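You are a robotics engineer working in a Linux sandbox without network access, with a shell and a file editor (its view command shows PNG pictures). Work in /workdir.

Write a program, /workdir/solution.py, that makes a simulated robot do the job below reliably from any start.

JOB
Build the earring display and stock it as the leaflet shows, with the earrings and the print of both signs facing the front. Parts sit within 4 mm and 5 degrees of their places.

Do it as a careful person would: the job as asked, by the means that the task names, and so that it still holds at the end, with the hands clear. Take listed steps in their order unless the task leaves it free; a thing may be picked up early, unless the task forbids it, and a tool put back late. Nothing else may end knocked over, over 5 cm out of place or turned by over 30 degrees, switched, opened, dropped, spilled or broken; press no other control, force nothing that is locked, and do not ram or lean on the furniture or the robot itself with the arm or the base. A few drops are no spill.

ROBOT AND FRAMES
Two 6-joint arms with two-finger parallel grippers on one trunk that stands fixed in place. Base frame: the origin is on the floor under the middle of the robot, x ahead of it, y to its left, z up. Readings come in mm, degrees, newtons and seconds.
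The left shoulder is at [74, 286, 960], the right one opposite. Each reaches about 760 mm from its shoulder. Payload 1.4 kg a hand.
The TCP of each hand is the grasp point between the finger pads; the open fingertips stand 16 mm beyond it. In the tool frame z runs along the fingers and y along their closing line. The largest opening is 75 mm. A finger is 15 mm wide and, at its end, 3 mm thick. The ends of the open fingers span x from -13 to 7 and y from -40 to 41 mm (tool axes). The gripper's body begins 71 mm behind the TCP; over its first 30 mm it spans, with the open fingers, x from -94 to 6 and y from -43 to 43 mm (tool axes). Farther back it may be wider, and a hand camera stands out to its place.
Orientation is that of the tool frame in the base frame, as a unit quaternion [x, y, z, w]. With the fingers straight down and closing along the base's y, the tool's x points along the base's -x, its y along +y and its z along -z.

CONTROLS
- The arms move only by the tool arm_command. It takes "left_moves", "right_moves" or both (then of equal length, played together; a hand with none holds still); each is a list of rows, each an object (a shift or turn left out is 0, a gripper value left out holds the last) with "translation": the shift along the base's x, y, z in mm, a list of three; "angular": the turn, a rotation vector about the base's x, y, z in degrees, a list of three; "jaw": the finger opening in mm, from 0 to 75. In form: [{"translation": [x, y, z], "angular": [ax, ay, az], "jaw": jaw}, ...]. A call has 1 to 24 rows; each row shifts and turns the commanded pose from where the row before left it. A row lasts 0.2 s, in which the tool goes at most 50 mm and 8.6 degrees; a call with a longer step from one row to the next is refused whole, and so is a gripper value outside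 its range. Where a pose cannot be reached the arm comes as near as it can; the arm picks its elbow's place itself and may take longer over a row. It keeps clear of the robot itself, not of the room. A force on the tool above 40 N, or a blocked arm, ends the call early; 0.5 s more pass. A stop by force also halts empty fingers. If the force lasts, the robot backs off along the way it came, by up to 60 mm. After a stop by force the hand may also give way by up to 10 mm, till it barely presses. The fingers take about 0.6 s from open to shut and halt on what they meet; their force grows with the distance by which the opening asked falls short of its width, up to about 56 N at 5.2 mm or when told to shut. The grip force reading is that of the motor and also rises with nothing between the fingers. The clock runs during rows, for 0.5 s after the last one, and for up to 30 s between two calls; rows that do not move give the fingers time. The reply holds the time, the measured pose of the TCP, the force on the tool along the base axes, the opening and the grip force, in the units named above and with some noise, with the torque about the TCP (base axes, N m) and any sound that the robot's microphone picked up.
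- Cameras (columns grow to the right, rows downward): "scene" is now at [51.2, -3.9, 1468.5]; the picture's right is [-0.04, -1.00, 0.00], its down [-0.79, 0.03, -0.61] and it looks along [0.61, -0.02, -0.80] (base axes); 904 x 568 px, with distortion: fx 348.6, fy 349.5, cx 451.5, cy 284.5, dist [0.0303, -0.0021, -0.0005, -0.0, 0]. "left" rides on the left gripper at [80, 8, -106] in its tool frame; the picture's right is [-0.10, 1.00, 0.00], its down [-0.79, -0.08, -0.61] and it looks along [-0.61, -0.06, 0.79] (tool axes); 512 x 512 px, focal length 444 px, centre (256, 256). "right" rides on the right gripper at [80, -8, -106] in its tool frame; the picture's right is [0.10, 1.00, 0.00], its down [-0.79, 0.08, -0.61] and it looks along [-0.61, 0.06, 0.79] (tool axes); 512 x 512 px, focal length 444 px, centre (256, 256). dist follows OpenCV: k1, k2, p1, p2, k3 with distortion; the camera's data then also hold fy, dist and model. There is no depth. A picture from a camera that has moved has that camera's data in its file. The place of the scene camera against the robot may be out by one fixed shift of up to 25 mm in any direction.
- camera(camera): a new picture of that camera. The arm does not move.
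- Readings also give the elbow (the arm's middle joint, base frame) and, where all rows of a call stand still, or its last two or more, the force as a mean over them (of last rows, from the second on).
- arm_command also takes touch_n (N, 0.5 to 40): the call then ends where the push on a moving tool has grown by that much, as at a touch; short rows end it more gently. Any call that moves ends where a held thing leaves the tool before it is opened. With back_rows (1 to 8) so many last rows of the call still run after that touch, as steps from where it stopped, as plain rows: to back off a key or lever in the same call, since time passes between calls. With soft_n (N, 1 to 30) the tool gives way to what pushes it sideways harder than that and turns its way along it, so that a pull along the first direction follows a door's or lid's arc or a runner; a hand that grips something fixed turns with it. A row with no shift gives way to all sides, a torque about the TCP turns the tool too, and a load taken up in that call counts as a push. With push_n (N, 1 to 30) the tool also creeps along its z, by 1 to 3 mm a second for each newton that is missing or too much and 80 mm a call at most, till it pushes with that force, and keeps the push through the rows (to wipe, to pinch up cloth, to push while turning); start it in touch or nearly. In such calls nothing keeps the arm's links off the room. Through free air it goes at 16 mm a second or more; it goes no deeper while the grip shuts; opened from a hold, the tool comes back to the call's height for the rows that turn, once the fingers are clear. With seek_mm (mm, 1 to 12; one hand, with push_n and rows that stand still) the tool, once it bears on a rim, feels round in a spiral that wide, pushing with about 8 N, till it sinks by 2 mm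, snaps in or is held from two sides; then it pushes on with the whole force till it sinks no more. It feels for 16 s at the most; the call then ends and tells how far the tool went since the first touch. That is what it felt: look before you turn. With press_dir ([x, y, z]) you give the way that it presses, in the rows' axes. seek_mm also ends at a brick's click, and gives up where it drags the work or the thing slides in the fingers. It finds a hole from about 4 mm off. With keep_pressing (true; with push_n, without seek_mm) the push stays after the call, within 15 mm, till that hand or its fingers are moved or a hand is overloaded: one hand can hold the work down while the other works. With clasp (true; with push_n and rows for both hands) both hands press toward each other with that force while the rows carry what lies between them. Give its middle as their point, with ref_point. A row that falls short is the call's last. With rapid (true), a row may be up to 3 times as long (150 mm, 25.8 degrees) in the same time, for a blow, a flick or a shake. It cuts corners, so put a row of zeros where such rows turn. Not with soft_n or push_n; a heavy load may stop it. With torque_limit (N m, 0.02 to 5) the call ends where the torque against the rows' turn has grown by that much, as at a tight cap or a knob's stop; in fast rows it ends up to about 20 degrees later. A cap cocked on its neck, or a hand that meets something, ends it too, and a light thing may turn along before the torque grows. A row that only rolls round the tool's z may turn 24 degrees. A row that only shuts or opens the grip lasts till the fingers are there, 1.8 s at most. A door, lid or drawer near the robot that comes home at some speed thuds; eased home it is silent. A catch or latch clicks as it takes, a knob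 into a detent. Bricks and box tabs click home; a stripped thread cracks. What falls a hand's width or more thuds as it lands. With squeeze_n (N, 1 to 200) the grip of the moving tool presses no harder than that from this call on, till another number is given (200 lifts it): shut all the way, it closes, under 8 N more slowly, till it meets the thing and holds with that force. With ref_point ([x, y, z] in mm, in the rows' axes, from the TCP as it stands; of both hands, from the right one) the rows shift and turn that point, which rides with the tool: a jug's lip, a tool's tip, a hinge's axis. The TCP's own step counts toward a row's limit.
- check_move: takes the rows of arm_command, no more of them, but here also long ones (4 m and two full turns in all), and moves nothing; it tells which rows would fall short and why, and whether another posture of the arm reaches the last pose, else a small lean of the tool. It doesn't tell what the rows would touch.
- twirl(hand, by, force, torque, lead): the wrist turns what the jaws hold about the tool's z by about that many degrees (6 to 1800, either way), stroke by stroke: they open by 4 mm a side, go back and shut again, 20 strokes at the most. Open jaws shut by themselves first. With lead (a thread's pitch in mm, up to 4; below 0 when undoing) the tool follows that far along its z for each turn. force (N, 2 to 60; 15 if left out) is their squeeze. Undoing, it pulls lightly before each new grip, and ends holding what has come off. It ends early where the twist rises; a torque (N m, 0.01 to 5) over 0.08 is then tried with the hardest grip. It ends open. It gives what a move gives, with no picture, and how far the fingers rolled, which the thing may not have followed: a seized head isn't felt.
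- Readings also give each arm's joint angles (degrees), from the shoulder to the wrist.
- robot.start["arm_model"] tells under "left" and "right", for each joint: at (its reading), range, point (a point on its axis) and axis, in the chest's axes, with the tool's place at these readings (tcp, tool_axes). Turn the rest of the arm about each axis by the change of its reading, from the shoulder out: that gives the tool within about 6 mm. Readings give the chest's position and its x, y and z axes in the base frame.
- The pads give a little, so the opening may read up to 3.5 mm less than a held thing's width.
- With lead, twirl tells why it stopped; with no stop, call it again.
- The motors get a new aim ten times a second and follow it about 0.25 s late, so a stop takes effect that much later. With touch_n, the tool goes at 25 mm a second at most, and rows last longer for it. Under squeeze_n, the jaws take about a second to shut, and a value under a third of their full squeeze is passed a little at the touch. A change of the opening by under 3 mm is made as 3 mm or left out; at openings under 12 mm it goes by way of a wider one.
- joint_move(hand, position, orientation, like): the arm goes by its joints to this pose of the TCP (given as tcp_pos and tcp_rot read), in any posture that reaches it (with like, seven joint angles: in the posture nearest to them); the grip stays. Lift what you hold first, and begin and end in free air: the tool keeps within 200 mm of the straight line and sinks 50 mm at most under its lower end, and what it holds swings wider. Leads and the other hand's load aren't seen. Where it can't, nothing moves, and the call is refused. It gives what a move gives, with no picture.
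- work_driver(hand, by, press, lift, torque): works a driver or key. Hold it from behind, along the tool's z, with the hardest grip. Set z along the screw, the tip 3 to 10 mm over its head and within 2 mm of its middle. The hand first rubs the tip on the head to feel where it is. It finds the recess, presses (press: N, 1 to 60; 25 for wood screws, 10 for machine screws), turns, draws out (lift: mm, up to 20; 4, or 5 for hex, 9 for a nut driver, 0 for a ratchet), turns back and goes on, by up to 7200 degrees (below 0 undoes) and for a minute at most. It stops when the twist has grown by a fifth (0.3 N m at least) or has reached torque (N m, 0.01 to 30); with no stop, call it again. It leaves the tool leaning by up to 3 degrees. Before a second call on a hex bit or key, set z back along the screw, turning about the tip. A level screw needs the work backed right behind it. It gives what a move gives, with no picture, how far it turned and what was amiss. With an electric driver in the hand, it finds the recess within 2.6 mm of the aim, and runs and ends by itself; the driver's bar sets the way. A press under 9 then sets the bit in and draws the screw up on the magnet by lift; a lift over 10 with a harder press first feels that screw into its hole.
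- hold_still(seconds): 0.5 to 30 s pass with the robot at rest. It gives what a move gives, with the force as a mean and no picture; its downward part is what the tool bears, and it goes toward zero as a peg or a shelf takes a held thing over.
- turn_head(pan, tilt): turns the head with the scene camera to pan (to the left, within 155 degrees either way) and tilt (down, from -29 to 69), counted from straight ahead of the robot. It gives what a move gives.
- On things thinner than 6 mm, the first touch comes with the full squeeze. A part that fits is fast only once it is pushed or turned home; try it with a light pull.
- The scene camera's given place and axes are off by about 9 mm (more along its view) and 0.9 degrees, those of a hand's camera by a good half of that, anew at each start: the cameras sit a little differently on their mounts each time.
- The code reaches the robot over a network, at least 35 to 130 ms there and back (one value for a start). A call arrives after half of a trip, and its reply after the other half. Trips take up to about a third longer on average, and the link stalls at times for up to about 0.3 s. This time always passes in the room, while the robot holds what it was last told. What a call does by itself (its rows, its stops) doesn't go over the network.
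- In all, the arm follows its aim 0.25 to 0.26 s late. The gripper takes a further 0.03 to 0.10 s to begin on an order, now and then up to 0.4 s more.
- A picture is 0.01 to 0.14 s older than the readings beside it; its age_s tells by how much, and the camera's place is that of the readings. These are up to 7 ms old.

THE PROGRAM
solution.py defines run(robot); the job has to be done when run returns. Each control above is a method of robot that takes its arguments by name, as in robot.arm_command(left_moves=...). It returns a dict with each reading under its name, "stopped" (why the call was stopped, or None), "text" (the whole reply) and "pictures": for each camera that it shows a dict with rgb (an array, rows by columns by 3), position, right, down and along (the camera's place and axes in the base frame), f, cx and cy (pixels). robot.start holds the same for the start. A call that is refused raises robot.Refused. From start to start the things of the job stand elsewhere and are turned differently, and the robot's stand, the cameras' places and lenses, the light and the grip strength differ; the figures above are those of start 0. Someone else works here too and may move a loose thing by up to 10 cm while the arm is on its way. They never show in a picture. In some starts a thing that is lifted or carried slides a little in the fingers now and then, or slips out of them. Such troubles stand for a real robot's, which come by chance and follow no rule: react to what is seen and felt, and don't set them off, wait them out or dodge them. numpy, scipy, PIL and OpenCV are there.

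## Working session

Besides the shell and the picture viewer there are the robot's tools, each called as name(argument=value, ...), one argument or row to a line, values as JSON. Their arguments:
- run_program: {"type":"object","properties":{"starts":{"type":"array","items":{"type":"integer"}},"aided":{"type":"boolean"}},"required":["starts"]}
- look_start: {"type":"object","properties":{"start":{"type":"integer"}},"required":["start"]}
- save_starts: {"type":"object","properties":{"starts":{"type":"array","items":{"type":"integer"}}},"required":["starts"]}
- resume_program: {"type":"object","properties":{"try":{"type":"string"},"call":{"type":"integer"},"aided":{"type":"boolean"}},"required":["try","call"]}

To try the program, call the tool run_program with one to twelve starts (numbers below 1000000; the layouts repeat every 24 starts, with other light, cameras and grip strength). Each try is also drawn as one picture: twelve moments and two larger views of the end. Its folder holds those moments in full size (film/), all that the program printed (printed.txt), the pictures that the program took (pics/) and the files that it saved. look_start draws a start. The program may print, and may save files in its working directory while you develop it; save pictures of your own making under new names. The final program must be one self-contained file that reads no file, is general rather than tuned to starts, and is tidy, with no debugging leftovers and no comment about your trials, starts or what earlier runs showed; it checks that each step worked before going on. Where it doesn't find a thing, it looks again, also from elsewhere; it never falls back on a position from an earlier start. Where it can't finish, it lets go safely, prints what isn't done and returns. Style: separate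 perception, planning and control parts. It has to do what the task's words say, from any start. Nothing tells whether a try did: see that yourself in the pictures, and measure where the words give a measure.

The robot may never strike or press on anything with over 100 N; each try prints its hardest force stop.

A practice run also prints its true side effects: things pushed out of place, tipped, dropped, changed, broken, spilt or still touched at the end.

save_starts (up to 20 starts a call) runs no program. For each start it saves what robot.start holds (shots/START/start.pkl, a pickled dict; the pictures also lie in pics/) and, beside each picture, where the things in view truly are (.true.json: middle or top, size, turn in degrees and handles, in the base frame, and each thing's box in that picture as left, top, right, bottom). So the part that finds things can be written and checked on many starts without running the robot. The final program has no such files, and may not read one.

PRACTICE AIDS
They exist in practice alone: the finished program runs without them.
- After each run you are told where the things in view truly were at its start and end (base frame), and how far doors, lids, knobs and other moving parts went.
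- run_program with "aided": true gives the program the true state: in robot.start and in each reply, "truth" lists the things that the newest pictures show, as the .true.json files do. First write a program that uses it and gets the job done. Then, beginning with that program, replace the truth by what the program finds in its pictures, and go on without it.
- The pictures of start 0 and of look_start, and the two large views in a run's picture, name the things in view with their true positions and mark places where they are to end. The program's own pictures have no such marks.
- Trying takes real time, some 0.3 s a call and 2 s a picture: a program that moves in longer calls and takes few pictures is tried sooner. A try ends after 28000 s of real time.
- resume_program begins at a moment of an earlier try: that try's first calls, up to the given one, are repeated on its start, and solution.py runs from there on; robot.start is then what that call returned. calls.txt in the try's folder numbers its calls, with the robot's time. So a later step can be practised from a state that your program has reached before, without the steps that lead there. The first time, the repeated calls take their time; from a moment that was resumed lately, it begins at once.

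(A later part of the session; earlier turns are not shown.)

```bash
cd /workdir/dev; cat src/j_job.py; cat src/c_belief.py
```

```text
# ======================================================================================
# The job
# ======================================================================================

HEAD_TURNS = ((0, 54), (-14, 48), (16, 58))
AWKWARD = 12.


class Job:
    """The leaflet's steps in their order.  After a setback the hands draw back and the table is surveyed anew."""

    def __init__(self, robot):
        self.rig = Rig(robot)
        self.belief, self.hands = self.rig.belief, Hands(self.rig)
        self.sliding = Sliding(self.hands)
        self.picture = self.bench = self.workplace = self.rest_home = None
        self.seats, self.drawn = [], False
        self.undone = ['base', *SIDES, *SHELVES, *CARDS, 'price', 'header', 'card rest', 'upright cards']

    def run(self):
        self.rig.park_both()
        self.attempt(self.survey, tries=2)
        for hand in HANDS:
            self.attempt(self.calibrate, hand)
        self.mark_out()
        colours = self.picture.card_colours()
        self.attempt(self.place_base, seats_in_order(self.belief, colours), tries=12)
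        self.undone.remove('base')
        self.seats = seats_in_order(self.belief, colours)
        for seat in self.seats:
            self.attempt(self.install, seat, tries=5)
            self.undone.remove(seat.name)
        self.attempt(self.return_rest)
        self.undone.remove('card rest')
        self.attempt(self.tidy_cards, tries=3)
        self.undone.remove('upright cards')

    def attempt(self, step, *subjects, tries=4):
        for number in range(1, tries + 1):
            try:
                if number > 1:
                    self.hands.draw_back()
                    self.survey()
                return step(*subjects)
            except Setback as setback:
                if number == tries:
                    raise
                print(f'Trying again: {setback}.')

    def leave(self):
        """Ends with the hands empty and clear of everything."""
        for step in (self.hands.draw_back, self.hands.put_back, self.hands.draw_back):
            try:
                step()
            except Setback as setback:
                print(f'While clearing the hands: {setback}.')

    def survey(self):
        for pan, tilt in HEAD_TURNS:
            self.picture = Survey(self.belief, self.rig.scene(pan, tilt))
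            missing = self.picture.locate()
            if not missing:
                if self.bench is None:
                    self.mark_out()
                return
        raise Setback(f'not found: {", ".join(missing)}')

    def mark_out(self):
        self.bench = self.picture.bench()
        self.hands.fence = self.bench.fence

    def calibrate(self, hand):
        """Learns where a hand's camera sits from its fingers, and the arm's errors from the things on the table."""
        hands, belief, arm = self.hands, self.belief, self.rig.arms[hand]
        target = belief.world('base')[:3, 3]
        hands.visit(hand, target, ['base'], lambda later: later.sensitivity(hand, 'base'), near=300)
        for jaw in (25, 50, WIDE_OPEN):
            arm.set_jaw(jaw)
            view = self.rig.view(hand)
            belief.adopt(Fit(belief, lambda guess: dots_of_fingers(guess, view)).belief)
        if not hands.look([hand], *LOOSE_THINGS):
            raise Setback(f'the {hand} camera does not find the base')
        hands.say('calibrated', hand, belief.offset[hand], gap(MOUNT[hand], belief.local[hand + ' camera'])) #D
        hands.park(hand)

    def place_base(self, seats):
        """Step 1: the base comes to where both arms reach all its seats, facing the front."""
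        belief = self.belief
        self.hands.put_back()
        path = slide_path(belief, self.bench, choose_workplace(belief, self.bench, seats))
        self.hands.say('WORKPLACE', path[0], path[-1], len(path)) #D
        for name in loose_shelves(belief):
            hinders = raised(belief, name) or in_the_way(belief, name, belief.spot(name), path) > 0
            if hinders and not self.set_aside(name, path):
                raise Setback(f'no place to put the {name} aside')
        self.sliding.move_base(path)
        self.workplace = belief.spot('base')

    def set_aside(self, name, path, suits=lambda belief: True):
        """Lays a shelf down elsewhere, and tells whether there was a place."""
        hands, belief = self.hands, self.belief
        for spot in parking_spots(belief, self.bench, name, path):
            for spot in (spot, spot + (0, 0, 180)):
                cost, hand, grip = choose_grip(belief, hands.fence, name, [belief.on_table(spot)])
                if np.isfinite(cost) and suits(belief.moved(name, spot)):
                    hands.say('PARK', name, belief.spot(name), spot, hand, cost) #D
                    # The pictures taken for the pick correct the belief; the spot keeps its place by the nearest thing.
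                    near = min(belief.neighbours(name), key=lambda other: apart(name, spot, other, belief.spot(other)))
                    place = inverse(belief.local[near]) @ flat(spot)
                    hands.pick(name, hand, grip)
                    hands.set_down(name, hand, 'table', belief.local[near] @ place)
                    return True
        return False

    def grip_cost(self, belief, seat):
        """The cost of the best grip for a seat; a shelf is taken to lie whichever way round suits better."""
        cost = seat.best_grip(belief, self.bench.fence)[0]
        if seat.kind == 'shelf':
            belief.swap_ends(seat.name)
            other = seat.best_grip(belief, self.bench.fence)[0]
            if other < cost:
                return other
            belief.swap_ends(seat.name)
        return cost

    def install(self, seat):
        """Fetches a part, unless it is in a hand already, and puts it in its seat."""
        hands, belief = self.hands, self.belief
        if belief.parent[seat.name] not in HANDS:
            if not belief.riders('base') and length(stride(belief.spot('base'), self.workplace)) > 20:
                self.place_base(self.seats)
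            self.bring_within_reach(seat)
            cost, hand, grip = seat.best_grip(belief, hands.fence)
            if not np.isfinite(cost):
                raise Setback(f'no grip on the {seat.name} is in reach')
            hands.say('INSTALL', seat.name, hand, cost, seat.end, grip[:3, 3], grip[:3, 2]) #D
            hands.pick(seat.name, hand, grip, 0 if seat.holds(belief) else LIFT)
        Fitting(hands, belief.parent[seat.name], seat).run()

    def bring_within_reach(self, seat):
        """Where no one grip suits both a part's place and its seat, the part is moved on the way.

        The card rest is drawn near, a shelf is laid down elsewhere, a card stops over in the bottom shelf.
        """
        belief, card_seats = self.belief, [other for other in self.seats if other.kind == 'card']
        cost, in_rest = self.grip_cost(belief, seat), belief.parent[seat.name] == 'card rest'
        handle = seat.name == handle_of_rest(belief)
        if in_rest and (handle and np.isinf(cost) if self.drawn else handle or cost > AWKWARD):
            spot = choose_drawn_spot(belief, self.bench, header_seat())
            if length(stride(belief.spot('card rest'), spot)) > 10:
                if self.rest_home is None:
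                    self.rest_home = belief.spot('card rest')
                self.sliding.draw_rest(spot)
            self.drawn, cost = True, self.grip_cost(belief, seat)
        if cost > AWKWARD and seat.kind == 'shelf':
            base = belief.spot('base')[None]
            for limit in (AWKWARD, min(cost - 5, 60)):
                if self.set_aside(seat.name, base, lambda later: self.grip_cost(later, seat) < limit):
                    break
            self.grip_cost(belief, seat)
        elif cost > AWKWARD and in_rest and seat in card_seats[:-2]:
            self.hands.say('STAGE') #D
            self.install(slot_seat(seat.name, card_seats[-1].parent, CARD_X, 0, 11))

    def return_rest(self):
        if self.rest_home is None:
            return
        for _ in range(4):
            back = carry(inverse(flat(self.belief.spot('card rest'))), np.r_[self.rest_home[:2], 0])[1]
            if back < 20:
                return
            self.sliding.push_rest(spot_of(self.belief.world('card rest') @ shift(y=back)))
        raise Setback('the card rest does not go back')

    def leaning_cards(self):
        """Looks over the cards on the display and names those that do not clearly stand upright."""
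        hands, belief, leans = self.hands, self.belief, dict.fromkeys(CARDS)
        for hand in HANDS:
            unclear = [card for card in CARDS if leans[card] is None]
            if unclear:
                unsettle_display(belief, hands.filled, .5)
                later = belief.copy()
                for card in unclear:
                    later.loosen(card, (0, 0, 0, 4, 0, 0))
                target = np.mean([belief.world(card)[:3, 3] for card in unclear], axis=0) + 30 * Z
                hands.visit(hand, target, steady_family(belief, 'base') + unclear,
                            functools.partial(lean_sensitivity, cards=unclear), belief=later, near=200)
                if hands.look([hand], 'base'):
                    leans.update({card: card_lean(belief, hands.views, card) for card in unclear})
        hands.say('LEANS', [lean and round(float(lean), 1) for lean in leans.values()], [hands.truth(card)[-2:] for card in CARDS]) #D
        return {card: lean or 0 for card, lean in leans.items() if lean is None or abs(lean) > LEAN_ALLOWED}

    def stand_up(self, card):
        cost, hand, fork = choose_fork(self.belief, self.bench.fence, card)
        self.hands.say('STAND', card, hand, cost, fork[:3, 3], fork[:3, 2]) #D
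        if np.isfinite(cost):
            Righting(self.hands, card, hand, fork).run()

    def tidy_cards(self):
        """The cards have play in their slots, and any touch on the display may tip them; so they are stood up last."""
        for _ in range(6):
            leans = self.leaning_cards()
            if not leans:
                return
            for card in sorted(leans, key=lambda card: (leans[card] < 0, -self.belief.world(card)[2, 3])):
                self.stand_up(card)
        raise Setback('some cards keep leaning')


def run(robot):
    job = Job(robot)
    try:
        job.run()
    except Setback as setback:
        print(f'Giving up: {setback}.  Not done: {", ".join(job.undone)}.')
    job.leave()
# ======================================================================================
# Perception: what is believed about the robot and the things
# ======================================================================================

JOINT_OFFSET_SPREAD = np.array([.9, .9, 1.4, 2.2, 1.8, 2.3])
TOOL_SPREAD = np.array([1.3, 1.3, 1.3, .25, .25, .25])
MOUNT_SPREAD = np.array([4, 4, 4, .3, .3, .3])
BACKLASH = np.array([.1, 0, 0, 0, .05, .05])
PLAY = np.array([.13, .07, .07, .15, .15, .2])
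FLEX = np.array([.06, .06, .08, .5, .5, .5]) / 1000
FORCE_SPREAD = np.array([1.2, 1.2, 2.5])
SCENE_SPREAD = np.array([12, 12, 14, .7, .7, .7])
BENCH_HEIGHT, BENCH_SPREAD = 740., 6.


def lying(place, yaw):
    """Spread of a thing that lies flat on the table."""
    return np.array([place, place, .03, .01, .01, yaw])


# How much each kind of part moves in its seat when the display is touched.
SHIFTINESS = {'base': lying(.15, .05), 'side': [.15, .3, .05, .05, .5, .1], 'shelf': [.4, .4, .1, .02, .05, .15],
              'card': [.2, .1, .05, .7, .05, .1], 'price': [.1, .1, .05, .3, .05, .1],
              'header': [.5, .3, .1, .5, .05, .1]}


class Belief:
    """A tree of poses with one joint Gaussian error (an extended Kalman filter).

    The six numbers of '<hand> arm' are the offsets of its joint readings.  '<hand>' is the
    tool, whose own small error fades as the arm moves, and '<hand> camera' rides on it.
    """

    def __init__(self):
        self.parent, self.local, self.rows = {}, {}, {}
        self.cov = np.zeros((0, 0))
        self.read, self.offset, self.lost_motion, self.opening = {}, {}, {}, {}
        self.put('table', None, shift(z=BENCH_HEIGHT), [0, 0, BENCH_SPREAD, 0, 0, 0])
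        self.put('head', None, np.eye(4), np.zeros(6))
        self.put('scene camera', 'head', np.eye(4), SCENE_SPREAD)
        for hand in HANDS:
            self.offset[hand], self.lost_motion[hand] = np.zeros(6), np.zeros(6)
            self.put(f'{hand} arm', None, np.eye(4), JOINT_OFFSET_SPREAD)
            self.put(hand, f'{hand} arm', np.eye(4), TOOL_SPREAD)
            self.put(f'{hand} camera', hand, MOUNT[hand], MOUNT_SPREAD)

    def copy(self):
        twin = object.__new__(Belief)
        twin.__dict__ = {key: value.copy() for key, value in self.__dict__.items()}
        return twin

    def adopt(self, other):
        self.__dict__ = other.__dict__

    def things(self):
        return [name for name in self.parent if kind_of(name) in SHAPES]

    def riders(self, name):
        """Everything that stands in, or is held by, the named thing or hand."""
        direct = [other for other in self.things() if self.parent[other] == name]
        return direct + [rider for other in direct for rider in self.riders(other)]

    def neighbours(self, name):
        """The other things that stand on the table."""
        return [other for other in self.things() if self.parent[other] == 'table' and other != name]

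    def family(self, name):
        """The thing that stands on the table or is in a hand, with all that rides on it."""
        while self.parent[name] not in ('table', *HANDS):
            name = self.parent[name]
        return [name] + self.riders(name)

    def within_fingers(self, name):
        """A thing that is in a hand has to reach up to its fingertips."""
        hand = self.parent[name]
        return hand not in HANDS or shape_of(name).distance(carry(self.relative(hand, name), TIP * Z[None]))[0] < 2

    def true_joints(self, hand):
        q = self.read[hand]
        return q + self.offset[hand] + sag(hand, q) + self.lost_motion[hand]

    def as_read(self, hand, q):
        return q - self.offset[hand] - sag(hand, q)

    def world(self, name):
        if name.endswith(' arm'):
            return tool_pose(name[:-4], self.true_joints(name[:-4]))
        parent = self.parent[name]
        return self.world(parent) @ self.local[name] if parent else self.local[name]

    def spot(self, name):
        return spot_of(self.world(name))

    def on_table(self, spots):
        return flat(spots, self.local['table'][2, 3])

    def relative(self, name, frame):
        return inverse(self.world(frame)) @ self.world(name)

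    def sensitivity(self, name, frame=None):
        """How the pose, absolute or against a frame, changes with the whole state."""
        if frame:
            return self.sensitivity(name) - transfer(self.relative(name, frame)) @ self.sensitivity(frame)
        parent = self.parent[name]
        J = transfer(self.local[name]) @ self.sensitivity(parent) if parent else np.zeros((6, len(self.cov)))
        J[:, self.rows[name]] = jacobian(name[:-4], self.true_joints(name[:-4])) if name.endswith(' arm') \
            else np.eye(6)
        return J

    def spread(self, name, frame=None):
        J = self.sensitivity(name, frame)
        return np.sqrt(np.einsum('ij,jk,ik->i', J, self.cov, J).clip(0))

    def put(self, name, parent, local, spread):
        """Sets a pose afresh, forgetting what was known of it."""
        if name not in self.rows:
            self.rows[name] = slice(len(self.cov), len(self.cov) + 6)
            self.cov = np.pad(self.cov, (0, 6))
        self.parent[name], self.local[name] = parent, local
        self.cov[self.rows[name]] = self.cov[:, self.rows[name]] = 0
        self.loosen(name, spread)

    def loosen(self, name, spread, about=(0, 0, 0)):
        """Allows for a thing having shifted, and turned about a point of its own."""
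        root = transfer(inverse(pose(about))) * spread
        self.cov[self.rows[name], self.rows[name]] += root @ root.T

    def allow_slip(self, name, amount):
        """Allows for a held thing having slid and turned between the pads."""
        across = X if kind_of(name) == 'side' else Y
        self.loosen(name, amount * np.r_[.6 - .55 * across, .1 + 1.2 * across], inverse(self.local[name])[:3, 3])

    def allow_slide(self, name, way):
        """Allows for a held thing having slid down between the pads by some such way."""
        self.loosen_together({name: np.r_[way * self.world(name)[2, :3], 0, 0, 0]})

    def loosen_together(self, changes):
        """Allows for several things having made these changes in step."""
        change = np.zeros(len(self.cov))
        for name, own in changes.items():
            change[self.rows[name]] = own
        self.cov += np.outer(change, change)

    def strain(self, hand, point):
        """Allows for the arm having bent under a change of the force at a point."""
        bending = FLEX[:, None] * leverage(hand, self.true_joints(hand), point)[:, :3] * FORCE_SPREAD
        self.loosen_joints(hand, np.c_[bending, np.diag(PLAY)])
        self.loosen(hand, .3 * TOOL_SPREAD)

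    def loosen_joints(self, hand, changes):
        root = jacobian(hand, self.true_joints(hand)) @ changes
        self.cov[self.rows[hand], self.rows[hand]] += root @ root.T

    def hand_over(self, name, parent):
        """Hangs a thing on another parent without moving it."""
        F = np.eye(len(self.cov))
        F[self.rows[name]] = self.sensitivity(name, parent)
        self.local[name], self.parent[name] = self.relative(name, parent), parent
        self.cov = F @ self.cov @ F.T

    def moved(self, name, spot):
        """The belief as it would be with a thing lying elsewhere."""
        twin = self.copy()
        twin.parent[name], twin.local[name] = 'table', flat(spot)
        return twin

    def slid(self, name, way):
        """The belief as it would be with a held thing lower down between the pads."""
        twin = self.copy()
        twin.local[name] = self.local[name] @ pose(-way * self.world(name)[2, :3])
        return twin

    def swap_ends(self, name):
        """Calls the other end of a symmetrical thing its right one."""
        signs = np.ones(len(self.cov))
        signs[self.rows[name]] = -1, -1, 1, -1, -1, 1
        self.local[name], self.cov = self.local[name] @ turn(Z, 180), self.cov * np.outer(signs, signs)

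    def set_joints(self, hand, q):
        step = q - self.read.get(hand, q)
        self.read[hand] = q
        self.lost_motion[hand] = np.clip(self.lost_motion[hand] - step, -BACKLASH, BACKLASH)
        moved = max(0, length(step) - .1)
        keep = np.exp(-moved / 40 - .03 * min(moved, 1))
        self.local[hand] = nudge(keep * gap(np.eye(4), self.local[hand]))
        self.cov[self.rows[hand]] *= keep
        self.cov[:, self.rows[hand]] *= keep
        self.loosen(hand, TOOL_SPREAD * np.sqrt(1 - keep ** 2))
        self.loosen_joints(hand, np.diag(keep * np.minimum(np.abs(step), PLAY)))

    def changed(self, change):
        twin = self.copy()
        for name, rows in self.rows.items():
            if name.endswith(' arm'):
                twin.offset[name[:-4]] = self.offset[name[:-4]] + change[rows]
            elif np.abs(change[rows]).max() > 1e-6:
                twin.local[name] = self.local[name] @ nudge(change[rows])
        return twin

    def cov_root(self):
        values, vectors = np.linalg.eigh(self.cov)
        return (vectors * np.sqrt(values.clip(0)))[:, values > 1e-7]

    def sighted(self, name, place, camera, spread=0):
        """Takes in that a camera sees a thing at a place on the table; that place shares in the camera's error."""
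        self.put(name, 'table', place, lying(100, 20) + spread)
        eye = self.relative(camera, name)[:3, 3]
        J = self.sensitivity(name, camera)
        self.take_in(np.vstack([J[:2] - np.outer(eye[:2] / eye[2], J[2]), J[5]]), np.zeros(3), (3, 3, 1.4))

    def take_in(self, J, surprise, spread):
        """Takes in measurements that change by J with the state and are off what was believed by a surprise."""
        gain = np.linalg.solve(J @ self.cov @ J.T + np.diag(np.square(spread)), J @ self.cov).T
        self.cov = self.cov - gain @ J @ self.cov
        self.adopt(self.changed(gain @ surprise))
```

```bash
cd /workdir/dev; cat src/d_vision.py; cat src/g_control.py
```

```text
# ======================================================================================
# Perception: fitting the models' edges to a picture
# ======================================================================================

class View:
    """What a camera takes in from where it is believed to be; the picture may be still to come."""

    def __init__(self, belief, camera, rgb=None, focal=FOCAL, centre=(255.5, 255.5), size=(PIXELS, PIXELS)):
        self.camera, self.frame = camera, f'{camera} camera'
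        self.focal, self.centre, self.size = focal, np.array(centre), np.array(size)
        self.image = None if rgb is None else cv2.GaussianBlur(rgb.astype(np.float32), (0, 0), .6)
        self.mask = self.robot_mask(belief)

    def project(self, points):
        return points[..., :2] / np.maximum(points[..., 2:], 4) * self.focal + self.centre

    def robot_mask(self, belief):
        """Where the robot's own arms are in the way."""
        mask = np.zeros(self.size[::-1], np.uint8)
        for hand in HANDS:
            to_camera = belief.relative(hand, self.frame)
            doubt = belief.spread(hand, self.frame)[:3].max()
            for hull in hand_hulls(belief.opening[hand]):
                points = carry(to_camera, hull)
                if points[:, 2].min() > 0 or hand == self.camera:
                    outline = cv2.convexHull(self.project(points).astype(np.int32))
                    margin = 4 + min(25, 1.5 * doubt * self.focal / max(points[:, 2].mean(), 60))
                    cv2.fillConvexPoly(mask, outline, 1)
                    cv2.polylines(mask, [outline], True, 1, int(2 * margin))
            if hand != self.camera:
                links, radii = arm_balls(hand, belief.true_joints(hand))
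                centres = np.vstack([carry(to_camera, HAND_BALLS[:, :3]),
                                     carry(inverse(belief.world(self.frame)), links)])
                for centre, radius in zip(centres, np.r_[HAND_BALLS[:, 3], radii] + min(doubt, 15)):
                    if centre[2] > radius:
                        cv2.circle(mask, self.project(centre).astype(int), int(radius * self.focal / centre[2]), 1, -1)
        return mask > 0

    def shows(self, points):
        pixels = self.project(points)
        inside = (points[:, 2] > 20) & (pixels > 4).all(1) & (pixels < self.size - 5).all(1)
        inside[inside] = ~self.mask[tuple(pixels[inside, ::-1].astype(int).T)]
        return inside


class Dots:
    """Dots on model edges as some views should show them, and how each moves across its edge with the state."""

    def __init__(self, pieces):
        """A piece: view, owner, pose in the camera, its sensitivity, points, tangents, bright sides, edges."""
        columns = []
        for number, (view, owner, T, sensitivity, points, tangents, bright, edges) in enumerate(pieces):
            seen = carry(T, points)
            pixels = view.project(seen)
            along = view.project(carry(T, points + .1 * tangents)) - pixels
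            normal = along[:, ::-1] * (-1, 1) / length(along)[:, None]
            polarity = np.sign(((view.project(carry(T, points + .1 * bright)) - pixels) * normal).sum(1))
            scale = view.focal / seen[:, 2:]
            by_shift = np.c_[normal, -(normal * seen[:, :2]).sum(1) / seen[:, 2]] * scale @ T[:3, :3]
            by_state = np.c_[by_shift, np.cross(points, by_shift) * RAD] @ sensitivity
            columns.append((np.full(len(points), view.camera), np.full(len(points), owner), pixels, normal, polarity,
                            by_state, scale[:, 0], edges + 1000 * number))
        self.views = list(dict.fromkeys(piece[0] for piece in pieces))
        self.camera, self.owner, self.pixels, self.normal, self.polarity, self.by_state, scale, edges = \
            (np.concatenate(column) for column in zip(*columns))
        _, self.edge, counts = np.unique(edges, return_inverse=True, return_counts=True)
        self.fellows = counts[self.edge]
        self.vote = np.minimum(1, np.sqrt(4 / self.fellows))
        self.weight = 1 / (.35 ** 2 + (.1 * scale) ** 2) / np.maximum(1, self.fellows / 3)

    def peaks(self, reach):
        shown = [(view, self.camera == view.camera) for view in self.views]
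        found = [edge_peaks(view.image, self.pixels[own], self.normal[own], self.polarity[own], reach)
                 for view, own in shown if own.any()]
        return [np.concatenate(column) for column in zip(*found)]


def dots_of_things(belief, views, names):
    pieces = []
    for view in views:
        to_things = {name: belief.relative(view.frame, name) for name in belief.things()}
        for name in names:
            shape, T = shape_of(name), inverse(to_things[name])
            to_eye = to_things[name][:3, 3] - shape.points
            to_eye /= length(to_eye)[:, None]
            facing, other_facing = (to_eye * shape.face).sum(1), (to_eye * shape.other_face).sum(1)
            crease = (facing > 0) & (other_facing > 0)
            on_top = shape.face[:, 2] > .5
            chosen = np.flatnonzero((np.maximum(facing, other_facing) > .03) & (on_top | ~crease)
                                    & (np.abs((to_eye * shape.tangent).sum(1)) < .97)
                                    & view.shows(carry(T, shape.points)))
            for other, to_other in to_things.items():
                lifted = shape.points[chosen] + .2 * (shape.face[chosen] + shape.other_face[chosen])
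                hidden = shape_of(other).hides(to_other[:3, 3], carry(to_other @ T, lifted))
                chosen = chosen[~hidden]
            shaded = (facing > 0) & on_top & (crease | shape.rim)
            pieces.append((view, name, T, belief.sensitivity(name, view.frame), shape.points[chosen],
                           shape.tangent[chosen], -(shape.other_face * shaded[:, None])[chosen], shape.edge[chosen]))
    return Dots(pieces)


FINGER_OUTLINE = np.array([[6.8, 25.2, -55.4], [6.6, 7.5, -12.6], [6.5, 2.65, 15], [5.6, .2, 15],
                           [-5.4, -.2, 13.7], [-32.4, .9, -16]])


def dots_of_fingers(belief, view):
    """The outline of the camera's own dark fingers against the table."""
    hand, pieces = view.camera, []
    edges = np.repeat(np.arange(5), (14, 10, 2, 3, 14))
    along = np.concatenate([np.linspace(0, 1, count + 2)[1:-1] for count in np.bincount(edges)])
    T = belief.relative(hand, view.frame)
    for outline, way in zip(finger_pair(FINGER_OUTLINE, belief.opening[hand]), (1, -1)):
        tangents = np.diff(outline, axis=0)[edges]
        points = outline[edges] + along[:, None] * tangents
        tangents /= length(tangents)[:, None]
        outward = way * np.cross(points - inverse(T)[:3, 3], tangents)
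        chosen = (np.abs(view.project(carry(T, points)) - view.centre) < view.size / 2 - 5).all(1)
        pieces.append((view, hand, T, belief.sensitivity(hand, view.frame), points[chosen], tangents[chosen],
                       (outward / length(outward)[:, None])[chosen], edges[chosen]))
    return Dots(pieces)


def sample(image, pixels):
    return cv2.remap(image, pixels.astype(np.float32), None, cv2.INTER_LINEAR, borderMode=cv2.BORDER_REPLICATE)


def edge_peaks(image, pixels, normal, polarity, reach):
    """The strongest picture edges along each dot's normal: offsets in pixels and strengths from 0 to 1."""
    steps = np.arange(-reach - 1, reach + 1.01, .5)
    line = pixels[:, None] + normal[:, None] * steps[:, None]
    aside = (normal[:, ::-1] * (-1, 1))[:, None]
    profile = np.mean([sample(image, line + k * aside) for k in (-2, -.7, .7, 2)], axis=0)
    rise, colour = profile[:, 2:] - profile[:, :-2], profile[:, 1:-1]
    light, light_rise = colour.mean(2), rise.mean(2)
    hue_rise = rise - colour * (light_rise / (light + 1))[..., None]
    slope = np.sqrt(light_rise ** 2 + 2 * (hue_rise ** 2).sum(2))
    before, here, after = slope[:, :-2], slope[:, 1:-1], slope[:, 2:]
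    peak = (here >= after) & (here > before) & (light_rise[:, 1:-1] * polarity[:, None] >= 0)
    clearness = (here / (light[:, 1:-1] + 40)) ** 2
    strength = peak * clearness / (clearness + .045 ** 2)
    offset = steps[2:-2] + peak * .25 * (after - before) / np.maximum(2 * here - after - before, 1e-6)
    # The camera's tone curve draws an edge toward its dark side.
    contrast = np.pad((light[:, 4:] - light[:, :-4]) / (light[:, 4:] + light[:, :-4] + 20), ((0, 0), (1, 1)), 'edge')
    offset += .31 * contrast + .12 * np.tanh(10 * contrast)
    best = np.argsort(-strength, axis=1)[:, :3 + reach // 8]
    return np.take_along_axis(offset, best, 1), np.take_along_axis(strength, best, 1)


def search_change(moves, spots, offset, strength, beam=120):
    """The change of state that puts most dots on picture edges.

    A beam search: one dot after another is paired with each picture edge near it, or with none.
    Each pairing narrows the guess, and guesses are ranked by how well all dots could still fit.
    """
    some = np.argsort(RANDOM.exponential(size=len(moves)) / spots.vote)[:220]
    moves, offset, strength = moves[some], offset[some].astype(np.float32), strength[some].astype(np.float32)
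    sizes, ways = np.linalg.eigh(moves.T @ moves / len(moves))
    ways = ways.T[-np.clip((sizes > .15 ** 2).sum(), 1, 16):]
    moves = (moves @ ways.T).astype(np.float32)
    pairs = (moves[:, :, None] * moves[:, None]).reshape(len(moves), -1)
    mean, cov = np.zeros((1, len(ways)), np.float32), np.eye(len(ways), dtype=np.float32)[None]
    # A dot is a good one to pair if its neighbours on the same edge see picture edges at the same offsets.
    alike = np.exp(-.5 * (offset[:, None, :, None] - offset[None, :, None]) ** 2 / 2) * strength[None, :, None]
    fellows = spots.edge[some][:, None] == spots.edge[some]
    backing = strength * (alike.max(3) * fellows[..., None]).sum(1) / (1 + fellows.sum(1))[:, None]
    fresh = np.ones(len(moves))
    for _ in range(2 * len(ways) + 4):
        variance = cov.reshape(len(cov), -1) @ pairs.T
        appeal = np.sqrt(variance[:20].mean(0)) * backing.max(1) * fresh
        k = appeal.argmax()
        if variance[:20, k].mean() < .5:
            break
        fresh[fellows[k]] *= .5
        fresh[k] = 0
        spread = variance[:, k] + .5
        gain = cov @ moves[k] / spread[:, None]
        miss = offset[k] - (mean @ moves[k])[:, None]
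        guess, peak = np.nonzero((miss ** 2 < 12 * spread[:, None]) & (strength[k] > .15) & (spread[:, None] > 1.2))
        narrowed = cov - gain[:, :, None] * gain[:, None] * spread[:, None, None]
        mean = np.concatenate([mean, mean[guess] + gain[guess] * miss[guess, peak][:, None]])
        cov = np.concatenate([cov, narrowed[guess]])
        variance = (cov.reshape(len(cov), -1) @ pairs.T).clip(0)[..., None] + 1
        fit = strength * np.exp(-.5 * (offset - (mean @ moves.T)[..., None]) ** 2 / variance) / variance ** .25
        merit = fit.max(2).mean(1) - .002 * (mean ** 2).sum(1)
        best = np.argsort(-merit)[:beam]
        mean, cov = mean[best], cov[best]
    return mean[0] @ ways


class Fit:
    """The belief corrected by pictures, and for each thing how many of its dots lie on picture edges."""

    def __init__(self, belief, dots_in):
        self.belief, self.found, self.expected, self.surprise = belief, {}, {}, 0
        root = belief.cov_root()
        state, trial = np.zeros(root.shape[1]), belief
        for narrowing in (1, .15, 0):
            spots = dots_in(trial)
            if len(spots.owner) < 6:
                return
            moves = spots.by_state @ root
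            doubt = narrowing * np.percentile(length(moves), 80)
            offset, strength = spots.peaks(int(np.clip(3 + 3 * doubt, 4, 120)))
            step = narrowing * search_change(narrowing * moves, spots, offset, strength) if doubt > .8 else 0 * state
            for blur in (1.5, 1, .7, .7):
                miss = offset - (moves @ step)[:, None]
                trust = strength * np.exp(-.5 * (miss / blur) ** 2)
                miss, trust = miss[np.arange(len(miss)), trust.argmax(1)], trust.max(1)
                # An edge that shows only here and there is more likely chance.
                wholeness = np.bincount(spots.edge, trust)[spots.edge] / spots.fellows
                weight = spots.weight * trust * np.minimum(1, 2 * wholeness)
                information = moves.T * weight @ moves + np.eye(len(state))
                step = step + np.linalg.solve(information, moves.T @ (weight * miss) - state - step)
            state = state + step
            trial = belief.changed(root @ state)
        trial.cov = root @ np.linalg.solve(information, root.T)
        self.belief, self.spots, self.trust, self.surprise = trial, spots, trust, length(state)
        for name in set(spots.owner):
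            votes = spots.vote * (spots.owner == name)
            self.found[name], self.expected[name] = votes @ trust, votes.sum()
            # A hand's own camera sees what it holds edge-on, and cannot outvote the other one.
            afar = votes * (spots.camera != belief.parent[name])
            if afar.sum() > 10:
                self.found[name] = min(self.found[name], afar @ trust * votes.sum() / afar.sum())

    def share(self, name=None):
        """The part of the expected dots that was found, of one thing or of all."""
        names = [name] if name else self.found
        return sum(self.found.get(n, 0) for n in names) / (2 + sum(self.expected.get(n, 0) for n in names))

    def merit(self):
        shares = [self.share(name) for name in self.found if self.expected[name] > 12]
        return (2 * self.share() + min(shares, default=self.share())) / 3


def loosened(belief, names, freedom):
    """The belief with more doubt about some poses, each in the ways that it can move."""
    trial = belief.copy()
    for name in names:
        if name in HANDS:
            trial.loosen(name, freedom * TOOL_SPREAD)
        elif belief.parent[name] in HANDS:
            trial.allow_slip(name, 1.5 * freedom)
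            trial.allow_slide(name, freedom ** 2)
        elif belief.parent[name] == 'table':
            trial.loosen(name, freedom * lying(1.5, .6))
        else:
            trial.loosen(name, 2 * freedom * np.array(SHIFTINESS[kind_of(name)]))
    return trial


def best_fit(belief, views, names, loose=(), plausible=lambda belief: True):
    """Fits the named things.  If they match poorly, the loose poses get more freedom: all at once, then one by one."""
    def fitted(trial, names):
        fit = Fit(trial, lambda guess: dots_of_things(guess, views, names))
        if not (plausible(fit.belief) and all(fit.belief.within_fingers(name) for name in names)):
            fit.found.clear()
        return fit

    best = fitted(belief, names)
    for freedom in (1, 2.5, 0, 2.5):
        if best.merit() < .64:
            fit = fitted(loosened(belief, loose, freedom), names)
            best = fit if fit.merit() > best.merit() + .03 else best
    for name in loose:
        if best.share() > .35 and best.expected.get(name, 0) > 12 and best.share(name) < .66:
            alone = fitted(loosened(best.belief, [name], 4), [name])
            if alone.share() > best.share(name) + .06:
                best = max(best, fitted(loosened(alone.belief, loose, .3), names), key=Fit.merit)
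    return best


def upright(belief, card, lean=0):
    """A card's pose in its shelf; it may lean to the front by an angle."""
    depth = SLOT_DEPTH['card']
    place = shift(np.sign(belief.local[card][0, 3]) * CARD_X, 0, SHAPES['shelf'].size[2] - depth)
    return place @ turn_about(depth / 2 * Z, X, lean)


def lean_sensitivity(belief, cards):
    return np.array([belief.sensitivity(card, belief.parent[card])[3] for card in cards])


def card_lean(belief, views, card):
    """How far a card leans to the front in its slot, which the belief takes in.  None if the pictures do not tell."""
    results, spread = [], [.7, .3, .3, .7, .2, .5]
    for lean in np.linspace(-CARD_LEAN, CARD_LEAN, 7):
        trial = belief.copy()
        trial.put(card, belief.parent[card], upright(belief, card, lean), spread)
        fit = Fit(trial, lambda guess: dots_of_things(guess, views, [card]))
        results.append((fit.share() - .01 * fit.surprise ** 2, gap(upright(belief, card), fit.belief.local[card])[3]))
    share, lean = max(results)
    if share < max([.35] + [rival for rival, other in results if abs(other - lean) > 3.2]) + .1:
        return None
    belief.put(card, belief.parent[card], upright(belief, card, lean), spread)
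    return lean
# ======================================================================================
# Control: the arms
# ======================================================================================

JOINT_STIFFNESS = np.array([80, 80, 80, 20, 10, 10.]) * 1000 * RAD
FRICTION_LEAD = np.array([.3, .75, .55, .45, .3, .35])
WEIGHT_LEAD = np.array([0, -.25, .1, .05, 0, 0])


def friction_scale(hand, q):
    """The shoulder's friction grows with the weight that it bears."""
    return np.array([1, .33 + 1.55 * max(sag(hand, q)[1], .1), 1, 1, 1, 1])


class Arm:
    """One soft arm.  Each joint trails its aim by a dead band, which is learnt and led."""

    def __init__(self, rig, hand):
        self.rig, self.hand, self.belief = rig, hand, rig.belief
        self.command, self.sure = rig.tool_reading[hand], True
        self.lead = {way: WEIGHT_LEAD + way * FRICTION_LEAD for way in (1, -1)}
        self.way, self.turning_point = np.zeros(6), self.belief.read[hand]
        self.jaw = WIDE_OPEN

    @property
    def joints(self):
        return self.belief.true_joints(self.hand)

    @property
    def frame(self):
        """The tool's pose by the joint model alone; goals for the tool are given in these terms."""
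        return tool_pose(self.hand, self.joints)

    @property
    def opening(self):
        return self.belief.opening[self.hand]

    def posture_for(self, tool):
        return joints_for(self.hand, tool @ inverse(self.belief.local[self.hand]))

    def aims(self, postures, lead):
        """Motor aims that bring the joints through these true postures."""
        middle, half = (self.lead[1] + self.lead[-1]) / 2, (self.lead[1] - self.lead[-1]) / 2
        aims = []
        for wanted in self.belief.as_read(self.hand, np.array(postures)):
            turned = np.abs(wanted - self.turning_point) > .08
            self.way = np.where(turned, np.sign(wanted - self.turning_point), self.way)
            self.turning_point = np.where(turned, wanted - .07 * self.way, self.turning_point)
            aims.append(wanted + (middle + self.way * lead * (half + BACKLASH)) * friction_scale(self.hand, wanted))
        return np.array(aims)

    def send(self, aims):
        rows = []
        for aim in aims:
            aim = within_limits(self.hand, aim, JOINT_LOW - (1, 1, 4, 1, 1, 1), JOINT_HIGH + 1)
            target = tool_pose(self.hand, aim)
            way = target[:3, 3] - self.command[:3, 3]
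            angle = Rotation.from_matrix(target[:3, :3] @ self.command[:3, :3].T).as_rotvec(degrees=True)
            parts = int(max(length(way) / 49, length(angle) / 8.5)) + 1
            rows += [{'translation': (way / parts).tolist(), 'angular': (angle / parts).tolist()}] * parts
            self.command = target
        self.rig.run(self.hand, rows)

    def move(self, postures, free=True):
        before = self.belief.read[self.hand]
        self.send(self.aims(postures, 1))
        if free and self.sure:
            self.learn_lead(before)
        elif free:
            q = self.belief.read[self.hand]
            lead = np.where(self.way > 0, self.lead[1], self.lead[-1]) * friction_scale(self.hand, q)
            self.command, self.sure = tool_pose(self.hand, q + lead), True

    def bear(self, tools, loads, point):
        """Moves through tool poses in touch with something, exerting loads (force, torque) at a point of the tool."""
        postures = self.posture_for(np.array(tools))
        points = carry(np.array(tools) @ inverse(self.belief.world(self.hand)), point[None])[:, 0]
        torques = [leverage(self.hand, q, at)[:, :len(load)] @ load for q, at, load in zip(postures, points, loads)]
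        aims, pull = self.aims(postures, 1), torques / JOINT_STIFFNESS
        for _ in range(5):
            pull[room_to_body(self.hand, aims + pull, self.opening) < 8] *= .8
        self.send(aims + pull)
        self.belief.strain(self.hand, points[-1])

    def learn_lead(self, before):
        q = self.belief.read[self.hand]
        trail = (joints_for(self.hand, self.command) - q) / friction_scale(self.hand, q)
        for way in (1, -1):
            surprise = np.clip(trail - self.lead[way], -.8, .8)
            telling = (self.way == way) & ((way * (q - before) > .15) | (way * surprise > 0))
            self.lead[way] = self.lead[way] + .6 * surprise * telling
            self.lead[-way] = self.lead[-way] + .25 * surprise * telling * (way * (q - before) > .15)
        middle = (self.lead[1] + self.lead[-1]) / 2
        half = np.clip((self.lead[1] - self.lead[-1]) / 2, .1, 2 * FRICTION_LEAD)
        self.lead = {1: middle + half, -1: middle - half}

    def follow(self, path, pace=38.):
        """Goes through the postures of a route, easing into each."""
        postures, q = [], self.joints
        for goal in path:
            places = tool_pose(self.hand, np.linspace(q, goal, 9))
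            steps = [gap(a, b) for a, b in zip(places, places[1:])]
            count = int(8 * max(max(length(s[:3]) / pace, length(s[3:]) / (pace / 5.4)) for s in steps)) + 1
            share = np.r_[.4, np.ones(count - 1), .45, .15].cumsum()
            postures += [q + (goal - q) * s for s in share / share[-1]]
            q = goal
        self.move(postures)

    def glide(self, tool, pace=6., **how):
        """Moves the tool in a straight line."""
        here = self.belief.world(self.hand)
        change, swing = gap(here, tool), np.abs(self.posture_for(tool) - self.joints)
        # An outstretched arm swings its heavy links a long way for a short move, and overshoots if that goes fast.
        steps = int(max(length(change[:3]), 3 * length(change[3:]), 7 * swing[1], 3.2 * swing[2]) / pace) + 1
        self.move(self.posture_for(between(here, tool, steps)), **how)

    def settle(self, tool, point, allowed, tries=6):
        """Closes in on a tool pose until the error at a point is within what is allowed, in that point's axes."""
        for attempt in range(tries + 1):
            now = self.belief.world(self.hand)
            held = inverse(tool) @ point
            error = gap(now @ held, point) / allowed
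            if np.abs(error).max() < 1 or attempt == tries:
                return np.abs(error).max()
            J = transfer(self.belief.local[self.hand] @ held) @ jacobian(self.hand, self.joints) / np.c_[allowed]
            wanted = error - np.clip(error, -.3, .3) * (np.abs(error) < .6)
            step = np.linalg.solve(J.T @ J + np.eye(6) * .6, J.T @ wanted)
            self.turning_point = self.belief.read[self.hand]
            self.move([self.joints + step])

    def creep(self, way):
        """Moves the fingertips slowly sideways by the roll joint alone: it has the shortest lever and jerks least."""
        lever = leverage(self.hand, self.joints, carry(self.frame, TIP * Z))[5, :3] @ way * RAD
        shares = np.linspace(0, 1, int(length(way) / .6) + 3)[1:]
        self.send(joints_for(self.hand, self.command) + np.outer(shares, np.eye(6)[5]) * (way @ way) / lever)
        self.turning_point = self.belief.read[self.hand]

    def relax(self):
        """Takes the motors' pull off whatever the hand touches."""
        self.send(self.aims([self.joints], 0))
        self.way, self.turning_point = np.zeros(6), self.belief.read[self.hand]

    def set_jaw(self, jaw, squeeze=200):
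        self.jaw = jaw
        self.rig.run(self.hand, [{'jaw': float(min(jaw, WIDE_OPEN))}], squeeze_n=squeeze)

    def start_over(self, sure):
        """A stop sets the command to the reading.  After rows that fell short, that is only a first guess."""
        self.command, self.sure = self.rig.tool_reading[self.hand], sure
        self.way, self.turning_point = np.zeros(6), self.belief.read[self.hand]


class Rig:
    """The link to the robot: sends rows, takes in readings and pictures."""

    def __init__(self, robot):
        self.robot, self.belief = robot, Belief()
        self.tool_reading, self.grip_force = {}, {}
        self.take(robot.start)
        self.arms = {hand: Arm(self, hand) for hand in HANDS}

    def take(self, reply):
        for hand in HANDS:
            angles, sign = reply[f'{hand}_joint angles'], SIGN[hand]
            q = (np.delete(angles, 2) - (0, 0, 0, 0, 90, 0)) * (-sign, 1, 1, 1, sign, -sign)
            T = pose(reply[f'{hand}_tcp_pos'], Rotation.from_quat(reply[f'{hand}_tcp_rot']).as_matrix())
            # The tool's place is read more finely than the joints.
            q = q + np.linalg.pinv(jacobian(hand, q)[:3], 1e-2) @ gap(tool_pose(hand, q), T)[:3]
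            self.belief.set_joints(hand, q)
            self.belief.opening[hand] = reply[f'{hand}_opening']
            self.grip_force[hand] = reply[f'{hand}_gripper_force']
            self.tool_reading[hand] = T

    def run(self, hand, rows, **options):
        for first in range(0, len(rows), 24):
            try:
                reply = self.robot.arm_command(**{f'{hand}_moves': rows[first:first + 24]}, **options)
            except self.robot.Refused as refusal:
                self.arms[hand].start_over(sure=False)
                raise Setback(f'a move was refused ({refusal})') from refusal
            self.take(reply)
            if reply['stopped'] or 'out of reach' in reply['text']:
                self.arms[hand].start_over(sure=bool(reply['stopped']))
                why = reply['stopped'] or 'a pose is out of reach'
                raise (Blocked if 'blocked' in why else Slipped if 'left the tool' in why else Setback)(why)

    def park_both(self):
        """Takes the arms from where they start, high over the table, out of the scene camera's view."""
        for hand in HANDS:
            self.arms[hand].follow([PARKED[hand]])

    def wait(self, seconds):
        self.take(self.robot.hold_still(seconds=seconds))

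    def scene(self, pan, tilt):
        self.robot.turn_head(pan=pan, tilt=tilt)
        return self.robot.camera(camera='scene')['pictures']['scene']

    def view(self, hand):
        """A picture from a hand's camera; it is taken again if the arm has moved on since it was last read."""
        for _ in range(3):
            picture = self.robot.camera(camera=hand)['pictures'][hand]
            if length(picture['position'] - (self.tool_reading[hand] @ MOUNT[hand])[:3, 3]) < 2.4:
                break
            self.wait(.8)
        return View(self.belief, hand, picture['rgb'])
```

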